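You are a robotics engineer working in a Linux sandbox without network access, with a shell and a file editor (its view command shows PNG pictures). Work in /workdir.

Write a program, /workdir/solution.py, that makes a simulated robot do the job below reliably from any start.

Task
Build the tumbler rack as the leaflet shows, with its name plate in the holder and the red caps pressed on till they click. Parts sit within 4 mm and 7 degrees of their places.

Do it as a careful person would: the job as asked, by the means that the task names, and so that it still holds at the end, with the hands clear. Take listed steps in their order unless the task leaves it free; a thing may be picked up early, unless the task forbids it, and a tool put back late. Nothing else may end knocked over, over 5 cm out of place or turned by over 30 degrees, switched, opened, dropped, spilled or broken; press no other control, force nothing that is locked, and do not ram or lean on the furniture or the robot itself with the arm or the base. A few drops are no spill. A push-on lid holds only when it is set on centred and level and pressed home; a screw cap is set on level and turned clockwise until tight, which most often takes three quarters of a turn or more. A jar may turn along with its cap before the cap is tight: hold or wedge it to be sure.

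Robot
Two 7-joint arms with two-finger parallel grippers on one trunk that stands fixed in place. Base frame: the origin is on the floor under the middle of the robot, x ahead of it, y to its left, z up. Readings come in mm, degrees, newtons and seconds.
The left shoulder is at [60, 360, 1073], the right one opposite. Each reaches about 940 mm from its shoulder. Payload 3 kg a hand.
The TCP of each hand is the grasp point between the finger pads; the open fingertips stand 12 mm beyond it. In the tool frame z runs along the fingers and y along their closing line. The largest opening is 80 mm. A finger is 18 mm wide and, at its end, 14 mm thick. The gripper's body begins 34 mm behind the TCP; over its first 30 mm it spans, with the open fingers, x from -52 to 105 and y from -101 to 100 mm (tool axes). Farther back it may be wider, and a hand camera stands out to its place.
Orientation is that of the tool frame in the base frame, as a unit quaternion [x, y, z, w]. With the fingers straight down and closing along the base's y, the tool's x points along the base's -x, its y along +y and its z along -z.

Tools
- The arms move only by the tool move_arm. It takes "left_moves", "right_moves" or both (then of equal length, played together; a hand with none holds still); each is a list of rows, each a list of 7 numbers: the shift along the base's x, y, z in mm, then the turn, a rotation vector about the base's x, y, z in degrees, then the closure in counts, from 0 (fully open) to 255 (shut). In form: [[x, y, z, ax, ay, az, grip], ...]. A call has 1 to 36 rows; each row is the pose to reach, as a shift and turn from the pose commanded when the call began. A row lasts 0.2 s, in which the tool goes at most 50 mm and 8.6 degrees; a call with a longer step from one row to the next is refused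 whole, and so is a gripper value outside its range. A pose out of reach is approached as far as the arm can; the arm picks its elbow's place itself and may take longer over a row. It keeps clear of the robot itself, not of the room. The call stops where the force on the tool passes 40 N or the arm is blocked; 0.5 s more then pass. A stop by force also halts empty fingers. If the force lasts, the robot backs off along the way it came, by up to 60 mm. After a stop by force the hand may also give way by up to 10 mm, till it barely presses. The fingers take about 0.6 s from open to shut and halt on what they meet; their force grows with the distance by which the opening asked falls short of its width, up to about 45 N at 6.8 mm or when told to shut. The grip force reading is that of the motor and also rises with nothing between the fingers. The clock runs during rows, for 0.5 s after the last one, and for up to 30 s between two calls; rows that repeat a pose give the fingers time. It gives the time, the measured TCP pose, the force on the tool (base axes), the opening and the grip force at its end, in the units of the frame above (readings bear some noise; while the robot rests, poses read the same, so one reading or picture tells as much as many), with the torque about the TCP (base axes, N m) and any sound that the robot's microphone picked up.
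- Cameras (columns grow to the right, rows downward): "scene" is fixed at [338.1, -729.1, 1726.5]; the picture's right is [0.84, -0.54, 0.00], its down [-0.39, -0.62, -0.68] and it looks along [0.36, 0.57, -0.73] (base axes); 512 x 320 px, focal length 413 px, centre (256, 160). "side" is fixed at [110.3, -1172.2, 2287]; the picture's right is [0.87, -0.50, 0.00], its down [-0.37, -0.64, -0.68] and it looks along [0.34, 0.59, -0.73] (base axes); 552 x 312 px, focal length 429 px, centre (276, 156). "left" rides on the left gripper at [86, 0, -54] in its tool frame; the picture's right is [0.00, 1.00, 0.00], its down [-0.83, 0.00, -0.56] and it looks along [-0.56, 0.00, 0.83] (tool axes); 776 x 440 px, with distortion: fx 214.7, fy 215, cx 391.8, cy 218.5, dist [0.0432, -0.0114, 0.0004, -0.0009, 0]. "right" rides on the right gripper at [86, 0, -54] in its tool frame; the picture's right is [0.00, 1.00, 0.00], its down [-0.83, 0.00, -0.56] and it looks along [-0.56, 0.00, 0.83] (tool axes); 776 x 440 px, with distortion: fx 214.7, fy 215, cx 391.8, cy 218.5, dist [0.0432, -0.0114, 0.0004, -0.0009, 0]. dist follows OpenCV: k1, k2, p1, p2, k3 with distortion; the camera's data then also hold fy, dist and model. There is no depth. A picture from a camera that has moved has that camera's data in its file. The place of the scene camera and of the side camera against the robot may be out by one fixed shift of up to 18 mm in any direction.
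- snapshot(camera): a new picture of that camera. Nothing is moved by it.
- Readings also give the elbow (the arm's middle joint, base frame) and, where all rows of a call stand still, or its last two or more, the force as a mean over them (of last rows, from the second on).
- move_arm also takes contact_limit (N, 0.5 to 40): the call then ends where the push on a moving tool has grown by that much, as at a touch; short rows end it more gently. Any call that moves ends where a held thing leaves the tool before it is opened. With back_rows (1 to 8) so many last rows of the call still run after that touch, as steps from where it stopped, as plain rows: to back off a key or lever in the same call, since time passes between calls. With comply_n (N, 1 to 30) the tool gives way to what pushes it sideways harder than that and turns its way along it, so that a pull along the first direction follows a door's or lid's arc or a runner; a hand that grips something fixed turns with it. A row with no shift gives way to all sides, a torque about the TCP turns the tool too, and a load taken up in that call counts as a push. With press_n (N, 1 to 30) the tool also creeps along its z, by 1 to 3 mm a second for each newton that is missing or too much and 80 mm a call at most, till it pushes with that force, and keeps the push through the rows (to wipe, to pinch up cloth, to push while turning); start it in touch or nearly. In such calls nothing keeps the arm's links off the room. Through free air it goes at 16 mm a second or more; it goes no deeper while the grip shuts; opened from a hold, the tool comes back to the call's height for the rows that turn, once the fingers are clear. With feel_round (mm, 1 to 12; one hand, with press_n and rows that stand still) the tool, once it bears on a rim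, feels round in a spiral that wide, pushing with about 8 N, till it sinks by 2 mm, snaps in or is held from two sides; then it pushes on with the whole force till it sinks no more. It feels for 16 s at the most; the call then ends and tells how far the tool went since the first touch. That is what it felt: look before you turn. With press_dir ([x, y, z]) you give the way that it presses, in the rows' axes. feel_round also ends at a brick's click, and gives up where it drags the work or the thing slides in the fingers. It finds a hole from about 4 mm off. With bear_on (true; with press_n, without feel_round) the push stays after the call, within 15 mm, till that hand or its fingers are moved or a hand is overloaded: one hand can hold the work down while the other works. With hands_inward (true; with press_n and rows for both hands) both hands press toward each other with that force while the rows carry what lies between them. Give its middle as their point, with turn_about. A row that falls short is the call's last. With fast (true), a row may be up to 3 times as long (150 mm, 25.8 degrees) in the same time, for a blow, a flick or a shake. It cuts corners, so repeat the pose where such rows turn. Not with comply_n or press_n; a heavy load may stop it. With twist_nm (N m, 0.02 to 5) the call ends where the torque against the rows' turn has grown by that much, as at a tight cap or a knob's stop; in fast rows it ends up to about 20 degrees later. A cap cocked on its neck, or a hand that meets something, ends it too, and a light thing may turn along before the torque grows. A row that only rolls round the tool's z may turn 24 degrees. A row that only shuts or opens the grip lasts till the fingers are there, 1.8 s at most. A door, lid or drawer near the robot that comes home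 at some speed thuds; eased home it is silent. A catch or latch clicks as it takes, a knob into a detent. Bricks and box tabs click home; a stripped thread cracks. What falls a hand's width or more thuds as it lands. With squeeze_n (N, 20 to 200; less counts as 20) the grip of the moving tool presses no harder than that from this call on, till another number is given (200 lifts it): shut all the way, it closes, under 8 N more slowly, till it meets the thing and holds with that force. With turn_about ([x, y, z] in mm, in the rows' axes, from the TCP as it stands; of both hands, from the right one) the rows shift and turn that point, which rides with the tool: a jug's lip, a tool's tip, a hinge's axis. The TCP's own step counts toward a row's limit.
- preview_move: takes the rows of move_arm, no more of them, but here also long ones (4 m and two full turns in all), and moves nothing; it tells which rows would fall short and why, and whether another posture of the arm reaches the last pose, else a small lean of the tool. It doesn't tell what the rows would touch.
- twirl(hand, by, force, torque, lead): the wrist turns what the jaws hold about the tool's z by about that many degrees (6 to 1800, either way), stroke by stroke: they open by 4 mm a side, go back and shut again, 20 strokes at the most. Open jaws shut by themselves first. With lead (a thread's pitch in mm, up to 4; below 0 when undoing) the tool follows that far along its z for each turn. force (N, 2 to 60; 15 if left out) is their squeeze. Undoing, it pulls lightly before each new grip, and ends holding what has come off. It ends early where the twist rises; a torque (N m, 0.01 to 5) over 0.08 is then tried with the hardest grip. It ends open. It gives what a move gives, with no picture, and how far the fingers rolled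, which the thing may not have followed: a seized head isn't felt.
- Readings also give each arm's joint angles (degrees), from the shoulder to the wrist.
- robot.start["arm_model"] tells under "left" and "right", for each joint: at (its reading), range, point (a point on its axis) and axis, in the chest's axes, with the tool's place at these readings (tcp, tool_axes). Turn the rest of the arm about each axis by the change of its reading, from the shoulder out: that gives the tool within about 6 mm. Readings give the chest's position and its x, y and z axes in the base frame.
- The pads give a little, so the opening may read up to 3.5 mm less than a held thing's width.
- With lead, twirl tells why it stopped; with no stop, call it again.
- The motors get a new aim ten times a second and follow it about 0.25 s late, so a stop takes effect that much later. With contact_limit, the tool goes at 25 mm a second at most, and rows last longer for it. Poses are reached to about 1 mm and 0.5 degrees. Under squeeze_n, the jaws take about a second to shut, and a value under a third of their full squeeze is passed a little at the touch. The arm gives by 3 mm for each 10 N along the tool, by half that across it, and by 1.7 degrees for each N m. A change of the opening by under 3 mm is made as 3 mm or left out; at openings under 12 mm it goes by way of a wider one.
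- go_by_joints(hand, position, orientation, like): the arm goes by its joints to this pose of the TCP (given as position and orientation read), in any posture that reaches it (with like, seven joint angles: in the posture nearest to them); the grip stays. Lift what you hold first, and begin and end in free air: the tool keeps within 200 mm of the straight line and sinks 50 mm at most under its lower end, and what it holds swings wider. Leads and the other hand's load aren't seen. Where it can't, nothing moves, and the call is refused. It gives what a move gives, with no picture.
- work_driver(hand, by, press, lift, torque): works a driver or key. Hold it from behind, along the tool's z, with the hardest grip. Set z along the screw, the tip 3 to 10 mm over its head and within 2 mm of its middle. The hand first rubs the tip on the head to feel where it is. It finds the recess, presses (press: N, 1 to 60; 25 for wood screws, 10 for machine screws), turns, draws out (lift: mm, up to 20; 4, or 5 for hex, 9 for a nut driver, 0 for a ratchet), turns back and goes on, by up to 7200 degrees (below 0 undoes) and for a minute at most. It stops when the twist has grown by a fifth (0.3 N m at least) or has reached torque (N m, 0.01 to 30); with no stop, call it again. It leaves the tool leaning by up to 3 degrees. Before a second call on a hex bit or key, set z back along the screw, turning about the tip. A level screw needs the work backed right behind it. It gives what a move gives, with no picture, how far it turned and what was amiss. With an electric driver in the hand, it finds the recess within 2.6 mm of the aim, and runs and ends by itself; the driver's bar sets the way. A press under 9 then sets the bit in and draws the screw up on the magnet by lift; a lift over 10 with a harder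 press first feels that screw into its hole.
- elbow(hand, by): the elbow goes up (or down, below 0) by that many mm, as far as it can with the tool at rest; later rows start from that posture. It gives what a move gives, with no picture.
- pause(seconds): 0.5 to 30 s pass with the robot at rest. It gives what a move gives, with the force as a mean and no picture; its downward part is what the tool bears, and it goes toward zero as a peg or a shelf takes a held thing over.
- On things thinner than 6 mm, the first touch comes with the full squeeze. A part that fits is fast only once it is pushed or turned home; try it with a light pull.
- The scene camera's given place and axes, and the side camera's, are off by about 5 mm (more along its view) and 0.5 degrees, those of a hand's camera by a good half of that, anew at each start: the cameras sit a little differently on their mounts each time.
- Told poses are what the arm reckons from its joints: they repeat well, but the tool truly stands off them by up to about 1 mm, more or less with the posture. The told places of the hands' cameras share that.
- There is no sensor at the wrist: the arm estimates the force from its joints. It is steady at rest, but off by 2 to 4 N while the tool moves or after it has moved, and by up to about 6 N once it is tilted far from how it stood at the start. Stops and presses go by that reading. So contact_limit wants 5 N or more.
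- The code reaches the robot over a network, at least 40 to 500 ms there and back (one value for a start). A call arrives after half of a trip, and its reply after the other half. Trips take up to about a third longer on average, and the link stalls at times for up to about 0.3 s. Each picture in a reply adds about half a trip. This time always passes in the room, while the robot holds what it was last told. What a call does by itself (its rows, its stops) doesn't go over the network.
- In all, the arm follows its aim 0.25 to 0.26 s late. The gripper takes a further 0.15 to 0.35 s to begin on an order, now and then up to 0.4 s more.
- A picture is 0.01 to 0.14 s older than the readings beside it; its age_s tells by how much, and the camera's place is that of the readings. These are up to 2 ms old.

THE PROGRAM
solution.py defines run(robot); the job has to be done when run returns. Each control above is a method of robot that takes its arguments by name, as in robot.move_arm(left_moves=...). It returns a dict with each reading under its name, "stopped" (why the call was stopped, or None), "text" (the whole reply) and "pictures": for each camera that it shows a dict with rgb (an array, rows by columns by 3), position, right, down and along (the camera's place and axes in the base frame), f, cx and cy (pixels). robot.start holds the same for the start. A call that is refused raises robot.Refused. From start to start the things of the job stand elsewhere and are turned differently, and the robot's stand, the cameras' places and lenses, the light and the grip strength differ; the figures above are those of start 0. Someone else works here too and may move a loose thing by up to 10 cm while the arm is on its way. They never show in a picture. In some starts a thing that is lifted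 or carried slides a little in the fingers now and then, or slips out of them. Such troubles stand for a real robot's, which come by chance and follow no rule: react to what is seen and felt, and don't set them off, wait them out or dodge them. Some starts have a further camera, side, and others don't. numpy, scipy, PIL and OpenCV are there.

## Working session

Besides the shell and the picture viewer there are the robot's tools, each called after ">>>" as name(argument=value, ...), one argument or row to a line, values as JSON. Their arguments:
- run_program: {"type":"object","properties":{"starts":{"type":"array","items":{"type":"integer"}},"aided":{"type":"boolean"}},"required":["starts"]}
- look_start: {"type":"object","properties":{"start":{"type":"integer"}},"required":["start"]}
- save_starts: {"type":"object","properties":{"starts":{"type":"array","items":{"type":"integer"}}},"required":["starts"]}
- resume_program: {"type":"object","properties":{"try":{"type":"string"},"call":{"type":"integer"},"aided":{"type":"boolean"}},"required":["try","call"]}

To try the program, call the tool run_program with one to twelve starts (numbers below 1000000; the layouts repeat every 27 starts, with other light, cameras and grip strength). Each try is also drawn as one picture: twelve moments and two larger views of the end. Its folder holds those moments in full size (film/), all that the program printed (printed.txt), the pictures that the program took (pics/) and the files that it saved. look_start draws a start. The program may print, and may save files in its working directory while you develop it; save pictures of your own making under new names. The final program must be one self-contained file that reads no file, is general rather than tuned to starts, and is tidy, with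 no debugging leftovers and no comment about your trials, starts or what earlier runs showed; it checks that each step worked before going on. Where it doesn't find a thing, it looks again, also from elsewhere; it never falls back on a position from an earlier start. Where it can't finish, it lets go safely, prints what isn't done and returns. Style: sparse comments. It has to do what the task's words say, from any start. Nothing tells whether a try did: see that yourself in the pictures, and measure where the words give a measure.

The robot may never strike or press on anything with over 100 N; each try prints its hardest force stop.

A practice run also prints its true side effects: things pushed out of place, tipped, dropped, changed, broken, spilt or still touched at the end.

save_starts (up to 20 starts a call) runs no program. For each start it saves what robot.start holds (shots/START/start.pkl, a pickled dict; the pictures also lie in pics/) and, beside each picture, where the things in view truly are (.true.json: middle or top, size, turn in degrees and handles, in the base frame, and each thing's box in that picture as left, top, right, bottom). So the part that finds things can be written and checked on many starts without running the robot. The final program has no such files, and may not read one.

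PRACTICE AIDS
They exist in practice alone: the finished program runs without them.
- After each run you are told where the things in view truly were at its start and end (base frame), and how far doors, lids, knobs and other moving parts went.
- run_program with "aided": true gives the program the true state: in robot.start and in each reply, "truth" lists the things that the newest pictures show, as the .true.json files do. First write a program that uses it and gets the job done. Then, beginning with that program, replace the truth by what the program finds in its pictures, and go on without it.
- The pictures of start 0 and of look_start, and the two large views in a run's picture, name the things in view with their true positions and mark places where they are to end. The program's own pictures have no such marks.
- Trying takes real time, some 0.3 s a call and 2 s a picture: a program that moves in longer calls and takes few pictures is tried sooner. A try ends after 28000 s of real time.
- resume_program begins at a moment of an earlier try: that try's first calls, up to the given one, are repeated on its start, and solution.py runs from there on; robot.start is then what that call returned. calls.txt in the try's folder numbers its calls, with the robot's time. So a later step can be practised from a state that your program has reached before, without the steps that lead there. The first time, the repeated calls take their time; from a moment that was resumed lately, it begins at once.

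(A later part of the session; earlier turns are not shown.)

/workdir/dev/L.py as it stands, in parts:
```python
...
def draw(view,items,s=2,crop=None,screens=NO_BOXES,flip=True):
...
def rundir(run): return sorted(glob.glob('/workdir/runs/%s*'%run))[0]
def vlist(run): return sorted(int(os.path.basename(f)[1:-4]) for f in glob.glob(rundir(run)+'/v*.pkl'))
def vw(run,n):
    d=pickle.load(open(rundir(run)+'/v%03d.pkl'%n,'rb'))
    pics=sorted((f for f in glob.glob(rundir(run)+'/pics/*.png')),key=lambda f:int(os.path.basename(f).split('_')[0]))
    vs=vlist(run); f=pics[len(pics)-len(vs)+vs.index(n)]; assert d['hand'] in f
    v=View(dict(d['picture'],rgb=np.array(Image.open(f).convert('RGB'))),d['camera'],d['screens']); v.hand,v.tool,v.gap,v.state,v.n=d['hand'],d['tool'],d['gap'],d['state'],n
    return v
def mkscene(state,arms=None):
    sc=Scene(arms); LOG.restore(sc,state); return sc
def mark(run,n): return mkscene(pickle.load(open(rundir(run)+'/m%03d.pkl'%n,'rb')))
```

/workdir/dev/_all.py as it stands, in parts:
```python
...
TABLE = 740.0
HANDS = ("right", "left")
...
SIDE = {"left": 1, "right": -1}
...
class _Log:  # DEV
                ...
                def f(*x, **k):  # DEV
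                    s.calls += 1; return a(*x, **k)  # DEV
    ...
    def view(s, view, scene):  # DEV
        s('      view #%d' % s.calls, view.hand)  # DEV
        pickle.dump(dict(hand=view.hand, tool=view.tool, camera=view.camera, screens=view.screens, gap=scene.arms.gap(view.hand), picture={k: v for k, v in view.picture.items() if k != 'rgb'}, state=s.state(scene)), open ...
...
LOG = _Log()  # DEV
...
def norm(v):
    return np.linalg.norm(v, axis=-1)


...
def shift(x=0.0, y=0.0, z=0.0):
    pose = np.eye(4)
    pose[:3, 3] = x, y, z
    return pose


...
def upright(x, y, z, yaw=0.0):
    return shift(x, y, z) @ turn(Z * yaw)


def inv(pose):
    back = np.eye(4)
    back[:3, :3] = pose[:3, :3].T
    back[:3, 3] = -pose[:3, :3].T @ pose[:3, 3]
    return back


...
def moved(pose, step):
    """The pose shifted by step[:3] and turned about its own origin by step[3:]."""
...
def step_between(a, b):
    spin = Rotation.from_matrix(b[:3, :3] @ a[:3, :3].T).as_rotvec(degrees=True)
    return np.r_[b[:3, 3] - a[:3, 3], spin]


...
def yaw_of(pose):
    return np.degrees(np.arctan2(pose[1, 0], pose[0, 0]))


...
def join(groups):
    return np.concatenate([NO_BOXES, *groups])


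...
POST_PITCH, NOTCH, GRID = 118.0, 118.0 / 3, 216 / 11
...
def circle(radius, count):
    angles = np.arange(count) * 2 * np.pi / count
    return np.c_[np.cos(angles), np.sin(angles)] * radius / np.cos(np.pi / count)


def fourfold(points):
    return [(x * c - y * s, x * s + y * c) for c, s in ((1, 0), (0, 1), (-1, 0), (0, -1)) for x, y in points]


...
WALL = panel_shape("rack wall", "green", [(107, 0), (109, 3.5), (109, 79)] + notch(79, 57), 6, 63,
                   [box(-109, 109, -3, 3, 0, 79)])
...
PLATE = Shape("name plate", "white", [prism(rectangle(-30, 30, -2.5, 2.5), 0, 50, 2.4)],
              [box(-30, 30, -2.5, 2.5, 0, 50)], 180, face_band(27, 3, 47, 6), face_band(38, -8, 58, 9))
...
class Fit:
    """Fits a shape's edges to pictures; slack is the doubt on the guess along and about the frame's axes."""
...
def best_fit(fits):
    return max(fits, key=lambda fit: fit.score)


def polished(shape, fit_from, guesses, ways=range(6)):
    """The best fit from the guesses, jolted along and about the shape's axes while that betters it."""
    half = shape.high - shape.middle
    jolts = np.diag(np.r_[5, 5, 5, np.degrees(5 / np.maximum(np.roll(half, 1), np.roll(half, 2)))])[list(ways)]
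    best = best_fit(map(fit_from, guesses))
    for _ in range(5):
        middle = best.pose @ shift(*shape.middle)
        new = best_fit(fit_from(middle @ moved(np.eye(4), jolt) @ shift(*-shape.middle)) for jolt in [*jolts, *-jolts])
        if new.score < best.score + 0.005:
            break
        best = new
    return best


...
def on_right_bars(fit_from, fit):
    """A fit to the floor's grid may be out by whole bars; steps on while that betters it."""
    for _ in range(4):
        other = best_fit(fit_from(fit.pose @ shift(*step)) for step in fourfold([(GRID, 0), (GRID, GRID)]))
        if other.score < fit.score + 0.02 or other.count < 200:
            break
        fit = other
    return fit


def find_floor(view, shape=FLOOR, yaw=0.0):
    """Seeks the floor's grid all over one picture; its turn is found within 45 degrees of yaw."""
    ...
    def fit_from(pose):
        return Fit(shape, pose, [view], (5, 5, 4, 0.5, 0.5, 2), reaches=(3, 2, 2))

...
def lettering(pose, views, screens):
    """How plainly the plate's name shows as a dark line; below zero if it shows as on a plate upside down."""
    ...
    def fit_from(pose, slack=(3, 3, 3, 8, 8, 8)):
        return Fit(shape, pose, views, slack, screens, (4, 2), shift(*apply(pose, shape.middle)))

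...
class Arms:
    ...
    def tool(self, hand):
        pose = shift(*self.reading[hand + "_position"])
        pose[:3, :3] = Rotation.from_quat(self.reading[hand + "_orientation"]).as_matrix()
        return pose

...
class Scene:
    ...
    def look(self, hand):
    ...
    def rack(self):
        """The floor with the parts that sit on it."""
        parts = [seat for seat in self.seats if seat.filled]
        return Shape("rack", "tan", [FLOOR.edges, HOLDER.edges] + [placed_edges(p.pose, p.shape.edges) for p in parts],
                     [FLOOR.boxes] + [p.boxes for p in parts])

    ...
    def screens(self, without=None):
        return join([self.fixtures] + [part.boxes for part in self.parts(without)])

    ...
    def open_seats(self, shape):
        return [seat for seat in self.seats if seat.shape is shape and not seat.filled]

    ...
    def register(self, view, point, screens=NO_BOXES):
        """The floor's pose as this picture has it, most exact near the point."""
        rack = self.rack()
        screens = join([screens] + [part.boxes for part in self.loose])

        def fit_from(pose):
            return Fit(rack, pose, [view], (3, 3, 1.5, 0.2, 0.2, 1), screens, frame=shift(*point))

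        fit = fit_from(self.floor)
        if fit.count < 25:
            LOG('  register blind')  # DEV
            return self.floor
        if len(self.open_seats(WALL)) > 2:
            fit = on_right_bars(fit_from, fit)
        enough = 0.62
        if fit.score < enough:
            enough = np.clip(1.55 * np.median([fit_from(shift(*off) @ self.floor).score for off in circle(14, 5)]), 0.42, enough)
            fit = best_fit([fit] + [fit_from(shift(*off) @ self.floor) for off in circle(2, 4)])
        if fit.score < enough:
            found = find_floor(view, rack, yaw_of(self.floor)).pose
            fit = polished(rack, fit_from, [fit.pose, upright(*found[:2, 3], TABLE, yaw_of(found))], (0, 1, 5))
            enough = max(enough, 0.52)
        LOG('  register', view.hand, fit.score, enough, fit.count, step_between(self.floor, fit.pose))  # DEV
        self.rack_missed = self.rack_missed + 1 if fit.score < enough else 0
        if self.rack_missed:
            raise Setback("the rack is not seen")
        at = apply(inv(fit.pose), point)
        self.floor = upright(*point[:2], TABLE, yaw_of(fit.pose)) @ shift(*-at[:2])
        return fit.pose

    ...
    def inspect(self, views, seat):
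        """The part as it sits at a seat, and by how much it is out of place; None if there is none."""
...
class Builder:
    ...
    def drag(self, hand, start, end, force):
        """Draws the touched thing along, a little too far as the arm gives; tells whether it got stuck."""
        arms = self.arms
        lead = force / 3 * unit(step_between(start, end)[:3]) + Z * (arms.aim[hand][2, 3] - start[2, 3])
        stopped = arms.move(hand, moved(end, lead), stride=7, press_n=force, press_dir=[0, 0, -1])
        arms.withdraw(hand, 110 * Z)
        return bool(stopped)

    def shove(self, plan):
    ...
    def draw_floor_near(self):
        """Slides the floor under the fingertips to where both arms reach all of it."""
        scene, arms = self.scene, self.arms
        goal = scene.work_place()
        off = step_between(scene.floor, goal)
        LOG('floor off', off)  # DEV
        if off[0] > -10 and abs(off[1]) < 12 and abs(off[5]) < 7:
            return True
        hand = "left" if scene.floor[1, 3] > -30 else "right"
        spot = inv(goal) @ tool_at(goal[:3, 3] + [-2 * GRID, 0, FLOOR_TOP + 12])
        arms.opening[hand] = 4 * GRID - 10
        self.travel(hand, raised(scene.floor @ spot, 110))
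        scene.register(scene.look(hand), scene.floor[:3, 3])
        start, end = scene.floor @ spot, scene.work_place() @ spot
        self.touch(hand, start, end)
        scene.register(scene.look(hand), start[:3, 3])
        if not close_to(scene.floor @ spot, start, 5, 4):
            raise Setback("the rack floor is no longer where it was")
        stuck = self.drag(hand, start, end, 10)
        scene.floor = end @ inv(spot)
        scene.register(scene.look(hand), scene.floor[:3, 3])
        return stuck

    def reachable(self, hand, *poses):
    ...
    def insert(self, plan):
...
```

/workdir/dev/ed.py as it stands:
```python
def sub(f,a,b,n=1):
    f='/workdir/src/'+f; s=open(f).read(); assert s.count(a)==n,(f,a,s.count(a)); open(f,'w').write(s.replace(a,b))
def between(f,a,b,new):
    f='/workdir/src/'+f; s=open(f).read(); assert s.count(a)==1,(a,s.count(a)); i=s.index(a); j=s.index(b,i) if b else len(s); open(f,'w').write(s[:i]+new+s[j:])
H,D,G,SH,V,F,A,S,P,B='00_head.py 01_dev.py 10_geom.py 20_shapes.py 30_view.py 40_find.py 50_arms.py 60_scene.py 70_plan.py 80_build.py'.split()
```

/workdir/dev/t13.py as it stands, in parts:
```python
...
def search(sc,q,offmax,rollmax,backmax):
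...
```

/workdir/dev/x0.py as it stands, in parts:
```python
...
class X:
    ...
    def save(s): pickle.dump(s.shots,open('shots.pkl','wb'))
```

>>> run_program(
  starts=[66,7,15],
)

```text
start 66: the program ran to its end; ended at 179 s after 94 calls; force stops 5, the hardest at 40 N; side effects: none; picture: runs/031_start66/film.png
truly, at the start (base frame, mm): rack floor middle [771.0, 72.0, 752.0], turned -81.0 degrees; corner post middle [811.0, -155.0, 801.0], turned 129.0 degrees; corner post middle [838.0, -387.0, 793.0], turned -51.0 degrees; corner post middle [766.0, -397.0, 793.0], turned -61.0 degrees; corner post middle [824.0, -296.0, 801.0], turned 41.0 degrees; rack wall middle [769.0, 505.0, 788.0], turned 0.0 degrees; rack wall middle [769.0, 474.0, 788.0], turned 0.0 degrees; rack wall middle [769.0, 443.0, 788.0], turned 0.0 degrees; rack wall middle [769.0, 412.0, 788.0], turned 0.0 degrees; lower divider middle [769.0, 381.0, 787.0], turned 0.0 degrees; upper divider middle [769.0, 319.0, 787.0], turned 0.0 degrees; lower divider middle [769.0, 350.0, 787.0], turned 0.0 degrees; upper divider middle [769.0, 288.0, 787.0], turned 0.0 degrees; name plate middle [685.0, -235.0, 773.0], turned -90.0 degrees; post cap middle [922.0, -266.0, 755.0], turned -92.0 degrees; post cap middle [762.0, -251.0, 755.0], turned 177.0 degrees
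truly, at the end (base frame, mm): rack floor middle [710.0, 45.0, 752.0], turned -86.0 degrees; corner post middle [811.0, -155.0, 801.0], turned 129.0 degrees; corner post middle [838.0, -387.0, 793.0], turned -51.0 degrees; corner post middle [766.0, -397.0, 793.0], turned -61.0 degrees; corner post middle [824.0, -296.0, 801.0], turned 41.0 degrees; rack wall middle [769.0, 505.0, 788.0], turned 0.0 degrees; rack wall middle [769.0, 474.0, 788.0], turned 0.0 degrees; rack wall middle [769.0, 443.0, 788.0], turned 0.0 degrees; rack wall middle [769.0, 412.0, 788.0], turned 0.0 degrees; lower divider middle [769.0, 381.0, 787.0], turned 0.0 degrees; upper divider middle [769.0, 319.0, 787.0], turned 0.0 degrees; lower divider middle [769.0, 350.0, 787.0], turned 0.0 degrees; upper divider middle [769.0, 288.0, 787.0], turned 0.0 degrees; name plate middle [685.0, -235.0, 773.0], turned -90.0 degrees; post cap middle [922.0, -266.0, 755.0], turned -92.0 degrees; post cap middle [762.0, -251.0, 755.0], turned 177.0 degrees

start 7: the program ran to its end; ended at 138 s after 94 calls; force stops 3, the hardest at 40 N; side effects: none; picture: runs/031_start7/film.png
truly, at the start (base frame, mm): rack floor middle [775.0, 25.0, 752.0], turned -90.0 degrees; corner post middle [859.0, -189.0, 803.0], turned -89.0 degrees; corner post middle [960.0, -307.0, 793.0], turned 101.0 degrees; corner post middle [826.0, -356.0, 801.0], turned 104.0 degrees; corner post middle [905.0, -393.0, 801.0], turned 162.0 degrees; rack wall middle [777.0, 457.0, 788.0], turned -3.0 degrees; rack wall middle [775.0, 426.0, 788.0], turned -3.0 degrees; rack wall middle [774.0, 395.0, 788.0], turned -3.0 degrees; rack wall middle [772.0, 364.0, 788.0], turned -3.0 degrees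; lower divider middle [771.0, 333.0, 787.0], turned -3.0 degrees; upper divider middle [768.0, 271.0, 787.0], turned -3.0 degrees; lower divider middle [769.0, 302.0, 787.0], turned -3.0 degrees; upper divider middle [766.0, 240.0, 787.0], turned -3.0 degrees; name plate middle [681.0, -285.0, 773.0], turned -89.0 degrees; post cap middle [803.0, -162.0, 755.0], turned 147.0 degrees; post cap middle [770.0, -252.0, 755.0], turned -89.0 degrees
truly, at the end (base frame, mm): rack floor middle [712.0, -3.0, 752.0], turned -92.0 degrees; corner post middle [859.0, -189.0, 803.0], turned -89.0 degrees; corner post middle [960.0, -307.0, 793.0], turned 101.0 degrees; corner post middle [826.0, -356.0, 801.0], turned 104.0 degrees; corner post middle [905.0, -393.0, 801.0], turned 162.0 degrees; rack wall middle [777.0, 457.0, 788.0], turned -3.0 degrees; rack wall middle [775.0, 426.0, 788.0], turned -3.0 degrees; rack wall middle [774.0, 395.0, 788.0], turned -3.0 degrees; rack wall middle [772.0, 364.0, 788.0], turned -3.0 degrees; lower divider middle [771.0, 333.0, 787.0], turned -3.0 degrees; upper divider middle [768.0, 271.0, 787.0], turned -3.0 degrees; lower divider middle [769.0, 302.0, 787.0], turned -3.0 degrees; upper divider middle [766.0, 240.0, 787.0], turned -3.0 degrees; name plate middle [681.0, -285.0, 773.0], turned -89.0 degrees; post cap middle [803.0, -162.0, 755.0], turned 147.0 degrees; post cap middle [770.0, -252.0, 755.0], turned -89.0 degrees

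start 15: the program ran to its end; ended at 145 s after 102 calls; force stops 7, the hardest at 40 N; side effects: none; picture: runs/031_start15/film.png
truly, at the start (base frame, mm): rack floor middle [776.0, 31.0, 752.0], turned -87.0 degrees; corner post middle [865.0, -192.0, 803.0], turned -90.0 degrees; corner post middle [804.0, -431.0, 793.0], turned 63.0 degrees; corner post middle [780.0, -370.0, 801.0], turned 136.0 degrees; corner post middle [940.0, -363.0, 793.0], turned 158.0 degrees; rack wall middle [777.0, 452.0, 788.0], turned -4.0 degrees; rack wall middle [775.0, 422.0, 788.0], turned -4.0 degrees; rack wall middle [773.0, 391.0, 788.0], turned -4.0 degrees; rack wall middle [770.0, 360.0, 788.0], turned -4.0 degrees; lower divider middle [768.0, 329.0, 787.0], turned -4.0 degrees; upper divider middle [763.0, 267.0, 787.0], turned -4.0 degrees; lower divider middle [766.0, 298.0, 787.0], turned -4.0 degrees; upper divider middle [761.0, 236.0, 787.0], turned -4.0 degrees; name plate middle [685.0, -285.0, 773.0], turned -90.0 degrees; post cap middle [766.0, -173.0, 755.0], turned 135.0 degrees; post cap middle [775.0, -254.0, 755.0], turned -90.0 degrees
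truly, at the end (base frame, mm): rack floor middle [706.0, 1.0, 752.0], turned -89.0 degrees; corner post middle [865.0, -192.0, 803.0], turned -90.0 degrees; corner post middle [804.0, -431.0, 793.0], turned 63.0 degrees; corner post middle [780.0, -370.0, 801.0], turned 136.0 degrees; corner post middle [940.0, -363.0, 793.0], turned 158.0 degrees; rack wall middle [777.0, 452.0, 788.0], turned -4.0 degrees; rack wall middle [775.0, 422.0, 788.0], turned -4.0 degrees; rack wall middle [773.0, 391.0, 788.0], turned -4.0 degrees; rack wall middle [770.0, 360.0, 788.0], turned -4.0 degrees; lower divider middle [768.0, 329.0, 787.0], turned -4.0 degrees; upper divider middle [763.0, 267.0, 787.0], turned -4.0 degrees; lower divider middle [766.0, 298.0, 787.0], turned -4.0 degrees; upper divider middle [761.0, 236.0, 787.0], turned -4.0 degrees; name plate middle [685.0, -285.0, 773.0], turned -90.0 degrees; post cap middle [766.0, -173.0, 755.0], turned 135.0 degrees; post cap middle [775.0, -254.0, 755.0], turned -90.0 degrees
```

```bash
cd /workdir; for r in runs/031*; do echo $r; grep -e DRAG -e press_n $r/log.txt | sed -e 's/  */ /g' -e 's/.*err/err/' -e 's/ gap.*//' | paste -s -d' ' | sed -e 's/\(True\|False\)/\1\n/g' | sed -e 's/.*err\(.*\)$/\1/' | cut -c1-170; done
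```

```text
runs/031_start15
 [-25.7 -1.2 0.1 0.1 0. -0.1] F [0.3 0.8 4.3] M [-0.13, -0.03, -0.01] DRAG left 10 [30. 0. 0.] went [ 1.2 -0.4 -0. ] True
 [-27. -29.7 -0.2 -0. 0. -0.2] F [0.4 0.2 3.6] M [0.04, 0.0, -0.05] DRAG left 10 [28.8 30.4 0. ] went [ 1.3 -0.2 -0. ] True
 [ 0.8 0.5 -0.1 0. -0.1 0.3] F [-4.6 -1.6 11.9] M [0.28, -0.35, 0.06] DRAG left 10 [27.5 0.6 0. ] went [21.2 1.6 -0.1] False
 [ 1.3 0.2 -0.2 -0. 0. 0.3] F [ 3.6 0. 10.3] M [0.18, 0.1, -0.13] DRAG left 10 [-23.7 -1. 0.1] went [-9.5 2.9 2.1] False
 [-16. 2.8 0.2 -0. 0. 1.6] F [-2. -0.9 3. ] M [0.05, -0.17, 0.14] DRAG right 10 [15.7 -3.9 -2. ] went [ 1. -1. 0.] True
 [-0.2 -0.5 -0.2 -0. 0. -0.2] F [-4.7 -4.5 9.3] M [0.01, -0.32, -0.15] DRAG right 10 [14.8 27.1 -2. ] went [11.1 12.8 -4.5] False
 [ 0.2 1.3 0.2 0. -0.1 -0.2] F [-0.4 2.2 12.5] M [0.01, -0.12, -0.02] DRAG right 10 [ 3.6 -15.8 2.5] went [ 3.1 -8.2 1.8] False
 [ 2.4 1.1 -0.2 0. -0.5 0.2] F [2.5 0.9 9.4] M [0.14, -0.12, 0.03] DRAG right 10 [-29.5 -7.6 0.7] went [-28.5 -8.6 -0.8] False
 [-14.5 -1. -0.3 -0. 0.1 -0.7] F [-1.9 0.2 3.5] M [0.16, -0.24, -0.07] DRAG left 6 [29. 1.1 1.5] went [4.3 0.2 0.1] True
 [-15.6 -18.3 -0.2 -0. 0. -0.9] F [-2.9 -0.6 6. ] M [0.03, -0.25, -0.02] DRAG left 6 [24.7 30.9 1.5] went [ 1.2 -0.1 -0.1] True
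 [-17. -0.9 0.1 -0. 0. -1. ] F [-1.5 1. 4.1] M [-0.09, -0.11, -0.06] DRAG left 6 [23.6 1. 1.5] went [ 0.8 -0.2 0.1] True
 [ 0.5 -0.3 -0.1 0. -0.2 0.1] F [ 1.6 -0.3 6.5] M [0.2, -0.07, -0.03] DRAG left 6 [-7.3 1.2 1.4] went [-0.2 0.3 -0.1] False

runs/031_start66
 [-26.8 -1.3 0.1 -0. 0. -0.2] F [0.8 0.8 1.3] M [-0.11, 0.16, 0.1] DRAG left 10 [30. 0. 0.] went [ 1.9 -0.5 -0. ] True
 [-23.5 -26.1 0.1 -0. 0. -0.2] F [-1.1 -0.9 0.7] M [0.01, -0.18, 0.11] DRAG left 10 [28.1 30.5 0. ] went [ 2. 0.7 -0.3] True
 [ 0.7 -1. 0. 0. -0.1 -0.2] F [-6.1 0.5 11.4] M [-0.1, -0.05, -0.01] DRAG left 10 [26.1 -0.2 0.3] went [27.4 -0.7 -0. ] False
 [ 1.8 -0.6 -0.4 0. -0.3 -0.2] F [1.3 0.8 9.3] M [0.08, 0.03, 0.06] DRAG left 10 [-31.2 0.4 0.3] went [-31.6 -1.2 -1.1] False
 [-30.1 1. 0.2 -0.1 -0.2 -1.1] F [-0.9 -0.9 -0.8] M [-0.01, -0.16, 0.08] DRAG right 10 [30.4 1.7 1.4] went [39.9 0.8 -0. ] True
 [ 2.4 -1. -0.2 0. -0.5 -0.2] F [-1.4 -2.8 9.6] M [-0.32, -0.12, 0.15] DRAG right 10 [-9.5 30.9 1.4] went [-46.7 31.6 2. ] False
 [ 0.7 1. -0.2 0. -0.2 -0. ] F [-1. -0.1 9.7] M [-0.28, 0.15, 0.12] DRAG right 10 [ 37.1 -30.8 -0.6] went [ 39. -31.5 -1.3] False
 [ 2.7 0.9 0.1 0. -0.2 0.3] F [ 4.7 -0.2 8.3] M [-0.09, 0.1, 0.28] DRAG right 10 [-31.9 0.7 0.7] went [-30.1 -0.5 -0.6] False
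 [-26. -0.7 -0.2 -0. 0.1 -1.4] F [ 0.2 0.1 -0.2] M [-0.1, 0.03, -0.02] DRAG left 6 [28.2 1.3 1.3] went [0.9 0.4 0.2] True
 [-24.6 -26.2 -0.2 -0.1 -0. -0.8] F [-0.5 -0.5 1.6] M [-0.09, 0.07, -0.06] DRAG left 6 [27.3 30.8 1.1] went [ 0.5 -0.1 -0.2] True
 [-0.5 -0.6 -0.2 -0. 0. -0. ] F [-3.6 0.4 7. ] M [0.02, 0.07, 0.22] DRAG left 6 [26.9 1. 1.3] went [20.5 0.9 1.8] False
 [ 1.9 -0.4 0.1 0. -0.3 -0.1] F [1.6 0.6 8.9] M [0.05, -0.13, -0.09] DRAG left 6 [-23.7 0. -0.4] went [-8.1 2.2 1.6] False

runs/031_start7
 [-0.3 -1.4 -0.2 0. 0. -0.1] F [-5.6 1.1 9.5] M [-0.02, -0.05, -0.25] DRAG left 10 [30. 0. 0.] went [30. -0.7 -0.4] False
 [ 0.4 -26.6 0. 0. 0. 0.1] F [0.1 0.7 0.9] M [0.03, 0.01, -0.11] DRAG left 10 [ 0. 30.7 0.4] went [ 0.1 1.9 -0.3] True
 [ 0.6 -0.7 -0.2 -0. -0.1 0.4] F [-2.8 5. 10.1] M [0.1, 0.15, -0.11] DRAG left 10 [-0.1 -1.2 0.7] went [-0. 0.1 0.1] False
 [ 3.1 -0.2 0.1 -0. -0.7 -0.5] F [ 7. 0.2 10.3] M [0.12, 0.43, -0.14] DRAG left 10 [-30.1 -1.2 0.6] went [-20.5 -0.3 0.3] False
 [0.2 1.1 0.1 0. 0. 0.1] F [-5.5 0.5 8.9] M [-0.25, -0.04, -0.18] DRAG right 10 [20.5 -1. 0.4] went [22.3 0.3 1.2] False
 [ 2.9 -1.1 0. -0. -0.5 -0.2] F [ 0.4 -4.6 10.1] M [-0.04, 0.24, -0.02] DRAG right 10 [-1.9 28.7 -0.8] went [ 1.6 24.8 -2.3] False
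 [ 1. 1. 0.2 -0. -0.6 -0.1] F [1. 2.3 9.1] M [-0.47, 0.11, -0.05] DRAG right 10 [ -3.5 -26.1 1.5] went [ -2.8 -20.5 1.5] False
 [ 3.7 1. 0. -0. -0.3 -0.2] F [ 6.3 -0.3 10.2] M [-0.18, 0.2, 0.11] DRAG right 10 [-30.7 -5.5 0.1] went [-28.5 -6.7 -1.6] False
 [ 0.4 -0.7 0. -0.1 0. -0.2] F [-2.9 -0.3 6.1] M [-0.11, -0.03, -0.28] DRAG left 6 [27.8 1.2 1.6] went [23.9 -0.6 0.9] False
 [ -3.2 -27.7 0.1 -0.1 -0.1 -0.7] F [ 0.3 -0.3 -0.1] M [0.09, -0.08, -0.21] DRAG left 6 [ 3.8 31.8 0.8] went [ 0.5 39.5 0.1] True
 [-1.9 36. 0.2 -0.1 -0.1 -0.7] F [-0.5 1.5 -0.1] M [-0.12, 0.03, -0.23] DRAG left 6 [ 3.4 -37.7 0.7] went [ -0.2 -39.6 -0.1] True
 [ 1.2 0.5 0.1 0. 0. -0.1] F [4.5 0.6 4.9] M [-0.12, 0.21, -0.01] DRAG left 6 [-26.4 1.9 0.8] went [-6.9 -1.8 -1.4] False
```

```bash
cd /workdir; grep -n -e "view #" -e DRAG -e register runs/031_start66/log.txt | grep -B2 "DRAG right" | head -3;  grep -n -e "view #" -e DRAG -e register runs/031_start7/log.txt | grep -B2 "DRAG left 6" | sed -n 4,9p; cat > dev/t48.py <<'EOF'
from L import *
run,n=sys.argv[1],int(sys.argv[2]); v=vw(run,n); sc=mkscene(v.state); LOG.file=sys.stdout
p=sc.register(v,sc.floor[:3,3]); rack=sc.rack()
for i in range(-3,4):
    print(i,['%.3f/%d'%(f.score,f.count) for j in range(-3,4) for f in [Fit(rack,p@shift(i*GRID,j*GRID),[v],(3,3,1.5,.2,.2,1),join(q.boxes for q in sc.loose))]])
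draw(v,[(rack,p)],1.3).save('../v/a.png')
EOF
```

```text
89:      view #51 right
90:  register right 0.68 0.49 640 [ 9.5 -0.9 -0.8  0.   0.  -1.4]
91:DRAG right 10 [30.4  1.7  1.4] went [39.9  0.8 -0. ] True
130:      view #82 left
131:  register left 0.56 0.42 673 [-3.4  7.7 -0.5  0.  -0.  -0.7]
132:DRAG left 6 [ 3.8 31.8  0.8] went [ 0.5 39.5  0.1] True
138:      view #88 left
139:  register left 0.83 0.62 677 [-3.6 -1.9 -0.4 -0.1  0.  -0.8]
140:DRAG left 6 [  3.4 -37.7   0.7] went [ -0.2 -39.6  -0.1] True
```

```bash
cd /workdir/dev; python3 t48.py 031_start7 82; python3 t48.py 031_start66 51
```

```text
  register left 0.56 0.42 673 [-3.35  7.67 -0.48  0.01 -0.   -0.72]
-3 ['0.597/589', '0.678/589', '0.592/589', '0.554/589', '0.507/589', '0.453/589', '0.410/588']
-2 ['0.610/631', '0.714/625', '0.615/624', '0.574/633', '0.526/635', '0.469/635', '0.427/633']
-1 ['0.644/644', '0.752/638', '0.654/634', '0.604/641', '0.556/648', '0.489/649', '0.445/652']
0 ['0.707/672', '0.843/670', '0.721/669', '0.667/673', '0.600/681', '0.527/682', '0.471/683']
1 ['0.620/661', '0.720/657', '0.626/656', '0.586/658', '0.540/662', '0.478/662', '0.426/665']
2 ['0.600/649', '0.689/645', '0.601/646', '0.573/648', '0.531/646', '0.473/642', '0.421/643']
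3 ['0.563/639', '0.643/638', '0.566/638', '0.540/637', '0.498/632', '0.450/622', '0.399/617']
  register right 0.68 0.49 640 [ 9.53 -0.87 -0.77  0.01  0.05 -1.42]
-3 ['0.543/649', '0.597/648', '0.647/640', '0.759/639', '0.651/639', '0.609/647', '0.553/654']
-2 ['0.584/680', '0.657/677', '0.732/669', '0.861/667', '0.730/667', '0.667/675', '0.603/680']
-1 ['0.529/662', '0.581/659', '0.624/658', '0.724/654', '0.626/655', '0.585/657', '0.534/665']
0 ['0.516/641', '0.567/644', '0.602/646', '0.695/641', '0.602/642', '0.573/645', '0.528/645']
1 ['0.475/622', '0.519/630', '0.543/640', '0.627/632', '0.545/637', '0.517/632', '0.486/629']
2 ['0.433/606', '0.467/618', '0.492/631', '0.559/627', '0.491/631', '0.472/623', '0.449/615']
3 ['0.410/590', '0.433/606', '0.453/623', '0.503/625', '0.443/627', '0.428/614', '0.411/601']
```

View /workdir/v/a.png

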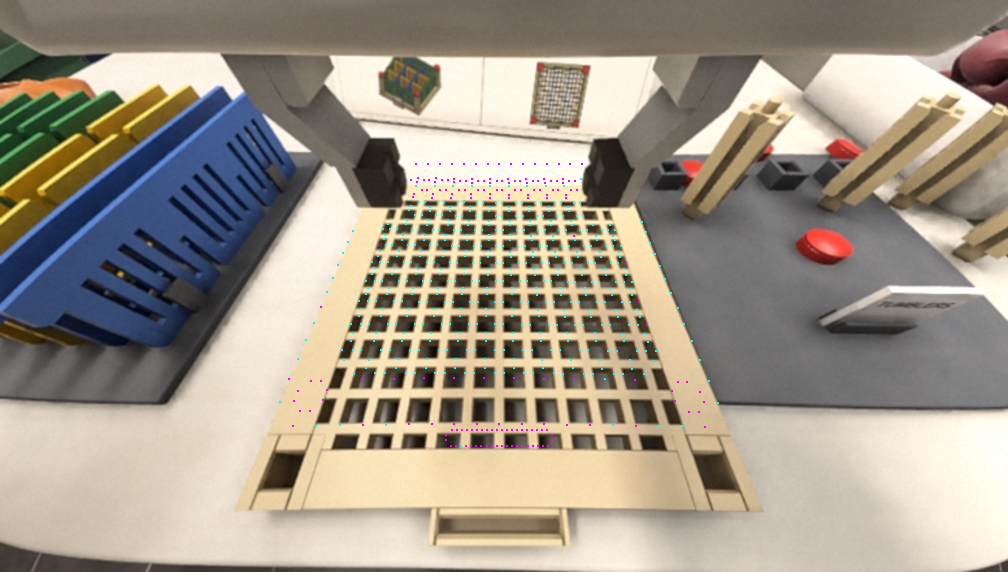

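```bash
cd /workdir; cat > /tmp/e2.py <<'EOF'
import sys; sys.path.insert(0,'/workdir/dev')
from ed import *
sub(S,'''        if len(self.open_seats(WALL)) > 2:
            fit = on_right_bars(fit_from, fit)
        enough = 0.62
''','''        enough = 0.62
''')
sub(S,'''for off in circle(2, 4)])
        if fit.score < enough:
''','''for off in circle(2, 4)])
        if len(self.open_seats(WALL)) > 2:
            fit = on_right_bars(fit_from, fit)
        if fit.score < enough:
''')
sub(B,'''        if off[0] > -10 and abs(off[1]) < 12 and abs(off[5]) < 7:
            return True
        hand = "left" if scene.floor[1, 3] > -30 else "right"
''','''        hand = min(HANDS, key=lambda h: (len(self.shunned[h]), -SIDE[h] * (scene.floor[1, 3] + 30)))
        if off[0] > -10 and abs(off[1]) < 12 and abs(off[5]) < 7 or self.shunned[hand]:
            return True
''')
sub(B,'''        stuck = self.drag(hand, start, end, 10)
        scene.floor = end @ inv(spot)
        scene.register(scene.look(hand), scene.floor[:3, 3])
        return stuck
''','''        if self.drag(hand, start, end, 10):
            scene.floor = end @ inv(spot)
        else:
            self.shunned[hand].append(start)
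        scene.register(scene.look(hand), scene.floor[:3, 3])
        return False
''')
sub(B,"tells whether it got stuck.","tells whether it came.")
sub(B,"        return bool(stopped)\n","        return not stopped\n")
EOF
python3 /tmp/e2.py; cd dev; python3 t48.py 031_start7 82 | head -1; python3 t48.py 031_start66 51 | head -1
cat > t49.py <<'EOF'
# register with the believed floor displaced at random
from L import *
rng=np.random.default_rng(int(sys.argv[1])); LOG.file=open('/dev/null','w'); bad=0; tot=0
import re
for run in sys.argv[2:]:
    L=open(rundir(run)+'/log.txt').read().split('\n'); ns=[int(re.search(r'#(\d+)',a).group(1)) for a,b in zip(L,L[1:]) if 'view #' in a and 'register' in b]
    res=[]
    for n in ns[::3]:
        v=vw(run,n); sc=mkscene(v.state); pt=v.tool[:3,3]-30*Z
        try: sc.register(v,pt)
        except Setback: continue
        true=sc.floor.copy(); a=rng.uniform(0,6.28); d=rng.uniform(15,100)
        sc.floor=moved(true,np.r_[d*np.cos(a),d*np.sin(a),0,0,0,rng.normal(0,2)])
        try: sc.register(v,pt); e=norm(step_between(true,sc.floor)[:3]); res.append('%d:%s'%(sum(s.filled for s in sc.seats),'ok' if e<3 else 'WRONG(%d,#%d,%d)'%(e,n,d)))
        except Setback: res.append('%d:miss'%sum(s.filled for s in sc.seats))
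    print(run,' '.join(res),flush=True)
EOF
(python3 t49.py 1 027_start55 027_start64 027_start66 > /tmp/o1 &  python3 t49.py 2 027_start73 027_start74 027_start77 > /tmp/o2; wait); cat /tmp/o1 /tmp/o2
```

```text
  register left 0.84 0.42 671 [ -4.5  -31.51   0.07  -0.02   0.16  -0.77]
  register right 0.86 0.49 667 [-29.62  -1.47  -0.78  -0.01   0.11  -1.45]
027_start55 0:WRONG(38,#14,95) 0:ok 1:miss 2:ok 4:WRONG(59,#111,82) 5:ok 7:ok 8:ok 10:ok 11:ok 13:miss 16:ok
027_start64 0:ok 0:ok 1:miss 2:ok 4:ok 5:ok 7:ok 8:WRONG(55,#208,55) 10:ok 11:ok 13:WRONG(83,#308,83) 15:ok 16:miss 16:miss
027_start66 0:ok 0:ok 1:ok 2:ok 4:ok 5:ok 7:ok 8:ok 10:ok 11:ok 13:miss 15:miss 16:miss
027_start73 0:ok 0:ok 1:ok 2:ok 4:WRONG(40,#128,71) 5:ok 7:WRONG(27,#195,30) 8:ok 10:ok 11:ok 13:miss 15:miss 16:miss 16:ok
027_start74 0:ok 0:ok 2:ok 3:WRONG(21,#109,91) 5:ok 6:ok 8:ok 9:ok 11:ok 12:ok 15:miss 16:ok 16:miss
027_start77 0:ok 0:ok 0:ok 2:miss 3:ok 5:ok 6:ok 8:ok 9:ok 11:ok 12:ok 15:ok 16:missException ignored on flushing sys.stdout:
BrokenPipeError: [Errno 32] Broken pipe
Exception ignored on flushing sys.stdout:
BrokenPipeError: [Errno 32] Broken pipe
```

```bash
cd /workdir; python3 - <<'EOF'
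import glob,re,numpy as np
E=[];Lt=[]
for f in sorted(glob.glob('runs/02[6-9]*/log.txt')):
    walls=0
    for l in open(f):
        if l.startswith('  inspect rack wall'): walls+=1
        m=re.match(r'  register (\w+) ([\d.]+) ([\d.]+) (\d+)',l)
        if m: (E if walls<2 else Lt).append((float(m[2]),int(m[4]),f[5:16]))
for S in (E,Lt):
    s=np.array([e[0] for e in S]); print(len(s),np.percentile(s,[0,0.5,1,2,5,10,50]).round(2),sorted(S)[:8])
EOF
```

```text
619 [0.44 0.47 0.51 0.53 0.69 0.76 0.85] [(0.44, 633, '026_start3/'), (0.46, 341, '027_start77'), (0.46, 342, '027_start77'), (0.47, 587, '026_start7/'), (0.51, 869, '026_start3/'), (0.51, 869, '026_start3/'), (0.51, 869, '026_start3/'), (0.51, 881, '026_start3/')]
482 [0.5  0.56 0.58 0.59 0.64 0.66 0.73] [(0.5, 346, '027_start77'), (0.55, 1473, '027_start77'), (0.56, 1477, '027_start77'), (0.57, 771, '027_start64'), (0.57, 1025, '027_start77'), (0.58, 431, '027_start60'), (0.58, 764, '027_start66'), (0.58, 1012, '027_start77')]
```

```bash
cd /workdir; cat > /tmp/e3.py <<'EOF'
import sys; sys.path.insert(0,'/workdir/dev')
from ed import *
between(S,'        enough = 0.62\n',"        LOG('  register', view.hand",'''        enough = plain = 0.62
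        if fit.score < plain:
            enough = np.clip(1.55 * np.median([fit_from(shift(*off) @ self.floor).score for off in circle(14, 5)]), 0.42, plain)
            fit = best_fit([fit] + [fit_from(shift(*off) @ self.floor) for off in circle(2, 4)])
        if len(self.open_seats(WALL)) > 2:
            fit = on_right_bars(fit_from, fit)
        if fit.score < plain:
            found = find_floor(view, rack, yaw_of(self.floor)).pose
            found = polished(rack, fit_from, [fit.pose, upright(*found[:2, 3], TABLE, yaw_of(found))], (0, 1, 5))
            if fit.score < enough or found.score > fit.score + 0.08 and found.count > 200:
                fit, enough = found, max(enough, 0.52)
''')
sub(F,'''    for _ in range(4):
        other = best_fit(fit_from(fit.pose @ shift(*step))''','''    for _ in range(7):
        other = best_fit(fit_from(fit.pose @ shift(*step))''')
EOF
python3 /tmp/e3.py; cd dev; python3 -c "import L"; (python3 t49.py 1 027_start55 027_start64 027_start66 > /tmp/o1 &  python3 t49.py 2 027_start73 027_start74 027_start77 > /tmp/o2; wait); cat /tmp/o1 /tmp/o2
cat > t50.py <<'EOF'
# low-score registers: does the result stay?
from L import *
import re
LOG.file=sys.stdout
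for run in sys.argv[1:]:
    L=open(rundir(run)+'/log.txt').read().split('\n')
    for a,b in zip(L,L[1:]):
        m=re.match(r'  register (\w+) ([\d.]+)',b)
        if 'view #' in a and m and float(m[2])<0.6 and m[1] in a:
            v=vw(run,int(re.search(r'#(\d+)',a)[1])); sc=mkscene(v.state); print(run,v.n,m[2],end=' ')
            try: sc.register(v,v.tool[:3,3]-30*Z)
            except Setback: pass
EOF
python3 t50.py 027_start77 026_start3 026_start7 | cut -c1-120 | head -24
```

```text
027_start55 0:WRONG(38,#14,95) 0:ok 1:miss 2:ok 4:ok 5:ok 7:ok 8:ok 10:ok 11:ok 13:miss 16:ok
027_start64 0:ok 0:ok 1:miss 2:ok 4:ok 5:ok 7:ok 8:ok 10:ok 11:ok 13:WRONG(83,#308,83) 15:ok 16:miss 16:miss
027_start66 0:ok 0:ok 1:ok 2:ok 4:ok 5:ok 7:ok 8:ok 10:ok 11:ok 13:miss 15:miss 16:miss
027_start73 0:ok 0:ok 1:ok 2:ok 4:ok 5:ok 7:ok 8:ok 10:ok 11:ok 13:miss 15:miss 16:miss 16:ok
027_start74 0:ok 0:ok 2:ok 3:ok 5:ok 6:ok 8:ok 9:ok 11:ok 12:ok 15:miss 16:ok 16:miss
027_start77 0:ok 0:ok 0:ok 2:miss 3:ok 5:ok 6:ok 8:ok 9:ok 11:ok 12:ok 15:ok 16:miss
027_start77 316 0.50   register right 0.50 0.42 346 [-0.91 -0.35  0.46  0.11  0.24 -0.16]
027_start77 379 0.57   register right 0.52 0.42 1220 [-0.57 -0.19 -0.17 -0.05  0.22 -0.17]
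026_start3 19 0.44   register left 0.86 0.52 651 [9.05 4.71 0.57 0.1  0.04 2.36]
026_start3 200 0.53   register left 0.56 0.57 745 [-0.72 -0.18 -0.12 -0.01  0.15  0.05]
026_start3 210 0.51   register right 0.62 0.62 674 [ 0.6   1.81 -0.53  0.06  0.01  0.03]
026_start3 222 0.51   register right 0.49 0.46 905 [0.13 0.41 0.33 0.02 0.09 0.16]
026_start3 228 0.53   register left 0.61 0.60 633 [-0.35  0.81  0.12  0.    0.01  0.05]
026_start3 239 0.51   register right 0.61 0.61 630 [ 0.53  1.12 -0.31 -0.    0.04  0.04]
026_start3 251 0.51   register right 0.52 0.44 882 [ 0.1  -0.97  0.19  0.01  0.12 -0.13]
026_start3 257 0.54   register left 0.61 0.60 638 [ 0.05 -0.78 -0.42 -0.04  0.02 -0.01]
026_start3 262 0.51   register right 0.52 0.52 869 [ 0.55 -0.21 -0.49  0.03 -0.01  0.02]
026_start3 268 0.51   register right 0.61 0.60 636 [ 0.41  0.55 -0.55  0.08  0.06 -0.04]
026_start3 280 0.51   register right 0.52 0.42 896 [-0.15 -0.59 -0.8  -0.03  0.11 -0.02]
026_start7 268 0.47   register left 0.70 0.62 818 [-0.23 -0.03 -0.34 -0.01  0.08 -0.05]
```

```bash
cd /workdir; cat > /tmp/e4.py <<'EOF'
import sys; sys.path.insert(0,'/workdir/dev')
from ed import *
sub(F,"fourfold([(GRID, 0), (GRID, GRID)])","fourfold([(GRID, 0), (GRID, GRID), (2 * GRID, 0)])")
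sub(F,"    for _ in range(7):\n        other","    for _ in range(5):\n        other")
EOF
python3 /tmp/e4.py; cd dev; python3 t49.py 1 027_start55
cat > t51.py <<'EOF'
# plate in its seat, from search views
from L import *
LOG.file=open('/dev/null','w')
def test(run,first,k,tag):
    ns=[n for n in vlist(run) if n>=first][:k]; vs=[vw(run,n) for n in ns]; sc=mkscene(vs[-1].state)
    if sc.floor is None:
        sc=mark(run,12)
        for v in vs: v.camera=v.tool@sc.mounts[v.hand]
    sc.loose=[p for p in sc.loose if p.shape is not PLATE]; seat=sc.seats[0]; seat.filled=False; home=sc.floor@seat.pose
    near=sorted(vs,key=lambda v:norm(v.eye-home[:3,3]))[:3]
    f=best_fit(Fit(PLATE,home@shift(y=y),near,(1,1,.5,1,.4,1),sc.screens(),(4,2),home) for y in (0,-1,1))
    part,off=sc.inspect(near,seat)
    print(tag,run,first,k,'%.2f'%f.score,f.count,np.round(f.scores,2),step_between(home,f.pose).round(1),'off %.1f'%off,'ink %.3f'%lettering(f.pose,near,sc.screens()))
for run,first in (('029_start7',58),('029_start20',33),('029_start3',33)):
    for k in (3,5,8): test(run,first,k,'YES')
for run,first in (('028_start9',32),('028_start11',60),('028_start16',35),('023_start39',41)): test(run,first,5,'no ')
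for run in ('027_start55','027_start64','027_start66','027_start73','027_start77','027_start74','027_start86','027_start60'): test(run,0,8,'no ')
EOF
python3 t51.py
```

```text
027_start55 0:ok 0:ok 1:miss 2:ok 4:ok 5:ok 7:ok 8:ok 10:ok 11:ok 13:miss 16:ok
YES 029_start7 58 3 0.90 195 [0.95 0.9  0.88] [-0.4 -0.9  0.1  0.1  0.6  0.1] off 1.1 ink 0.003
YES 029_start7 58 5 0.91 196 [0.95 0.91 0.88] [-0.3 -0.8  0.1  0.1  0.7  0.1] off 1.0 ink 0.003
YES 029_start7 58 8 0.91 192 [0.94 0.94 0.87] [ 0.2 -0.7  0.1  0.1 -0.4  0.1] off 0.8 ink 0.002
YES 029_start20 33 3 0.84 220 [0.89 0.87 0.8 ] [-0.1 -0.3  0.1  0.  -0.4  0.1] off 0.5 ink 0.010
YES 029_start20 33 5 0.85 222 [0.87 0.88 0.83] [ 0.2  0.1  0.   0.  -0.5 -0.1] off 0.2 ink 0.037
YES 029_start20 33 8 0.86 222 [0.88 0.86 0.83] [ 0.1 -0.   0.   0.  -0.6 -0.1] off 0.3 ink 0.037
YES 029_start3 33 3 0.90 224 [0.87 0.94 0.9 ] [ 0.6  0.4 -0.1 -0.  -0.5 -0. ] off 0.7 ink 0.016
YES 029_start3 33 5 0.87 224 [0.88 0.94 0.82] [ 0.3  0.1  0.   0.  -0.5 -0. ] off 0.2 ink 0.029
YES 029_start3 33 8 0.88 227 [0.85 0.91 0.88] [-0.4  0.1  0.  -0.   0.4  0.1] off 0.3 ink 0.034
no  028_start9 32 5 0.45 253 [0.57 0.38 0.43] [ 0.   0.  -0.3 -0.  -1.   0.4] off inf ink 0.010
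no  028_start11 60 5 0.33 205 [0.47 0.08 0.41] [-0.5 -1.5 -0.1  0.4 -0.  -0.3] off inf ink 0.002
no  028_start16 35 5 0.47 226 [0.59 0.63 0.26] [-0.9  0.2 -0.6 -0.   0.1 -0.2] off 12.3 ink 0.006
no  023_start39 41 5 0.39 216 [0.56 0.53 0.18] [ 0.4  0.5 -0.1  0.  -0.5 -0.1] off inf ink 0.014
no  027_start55 0 8 0.26 186 [0.26 0.26 0.  ] [-1.7 -0.1 -0.1  0.  -1.3 -0.2] off inf ink 0.017
no  027_start64 0 8 0.26 186 [0.13 0.38 0.  ] [-1.2  0.1 -0.  -0.  -0.3  0.5] off inf ink 0.004
no  027_start66 0 8 0.24 186 [0.41 0.   0.08] [-1.8 -0.1 -0.1  0.1 -0.6 -0.3] off inf ink 0.002
no  027_start73 0 8 0.25 186 [0.44 0.   0.06] [-1.7 -0.2 -0.1  0.1 -0.6  0. ] off 31.0 ink 0.014
no  027_start77 0 8 0.15 186 [0.1  0.   0.19] [ 0.7  0.2 -0.  -0.1  0.4  0.4] off inf ink 0.000
no  027_start74 0 8 0.11 186 [0.08 0.   0.14] [ 1.4 -0.3 -0.   0.   0.3 -0.4] off inf ink 0.000
no  027_start86 0 8 0.27 186 [0.25 0.   0.29] [-1.7 -0.2 -0.1 -0.  -0.8  0.3] off inf ink 0.030
no  027_start60 0 8 0.27 186 [0.27 0.   0.28] [-1.9  0.2 -0.1 -0.  -0.8 -0.1] off inf ink 0.033
```

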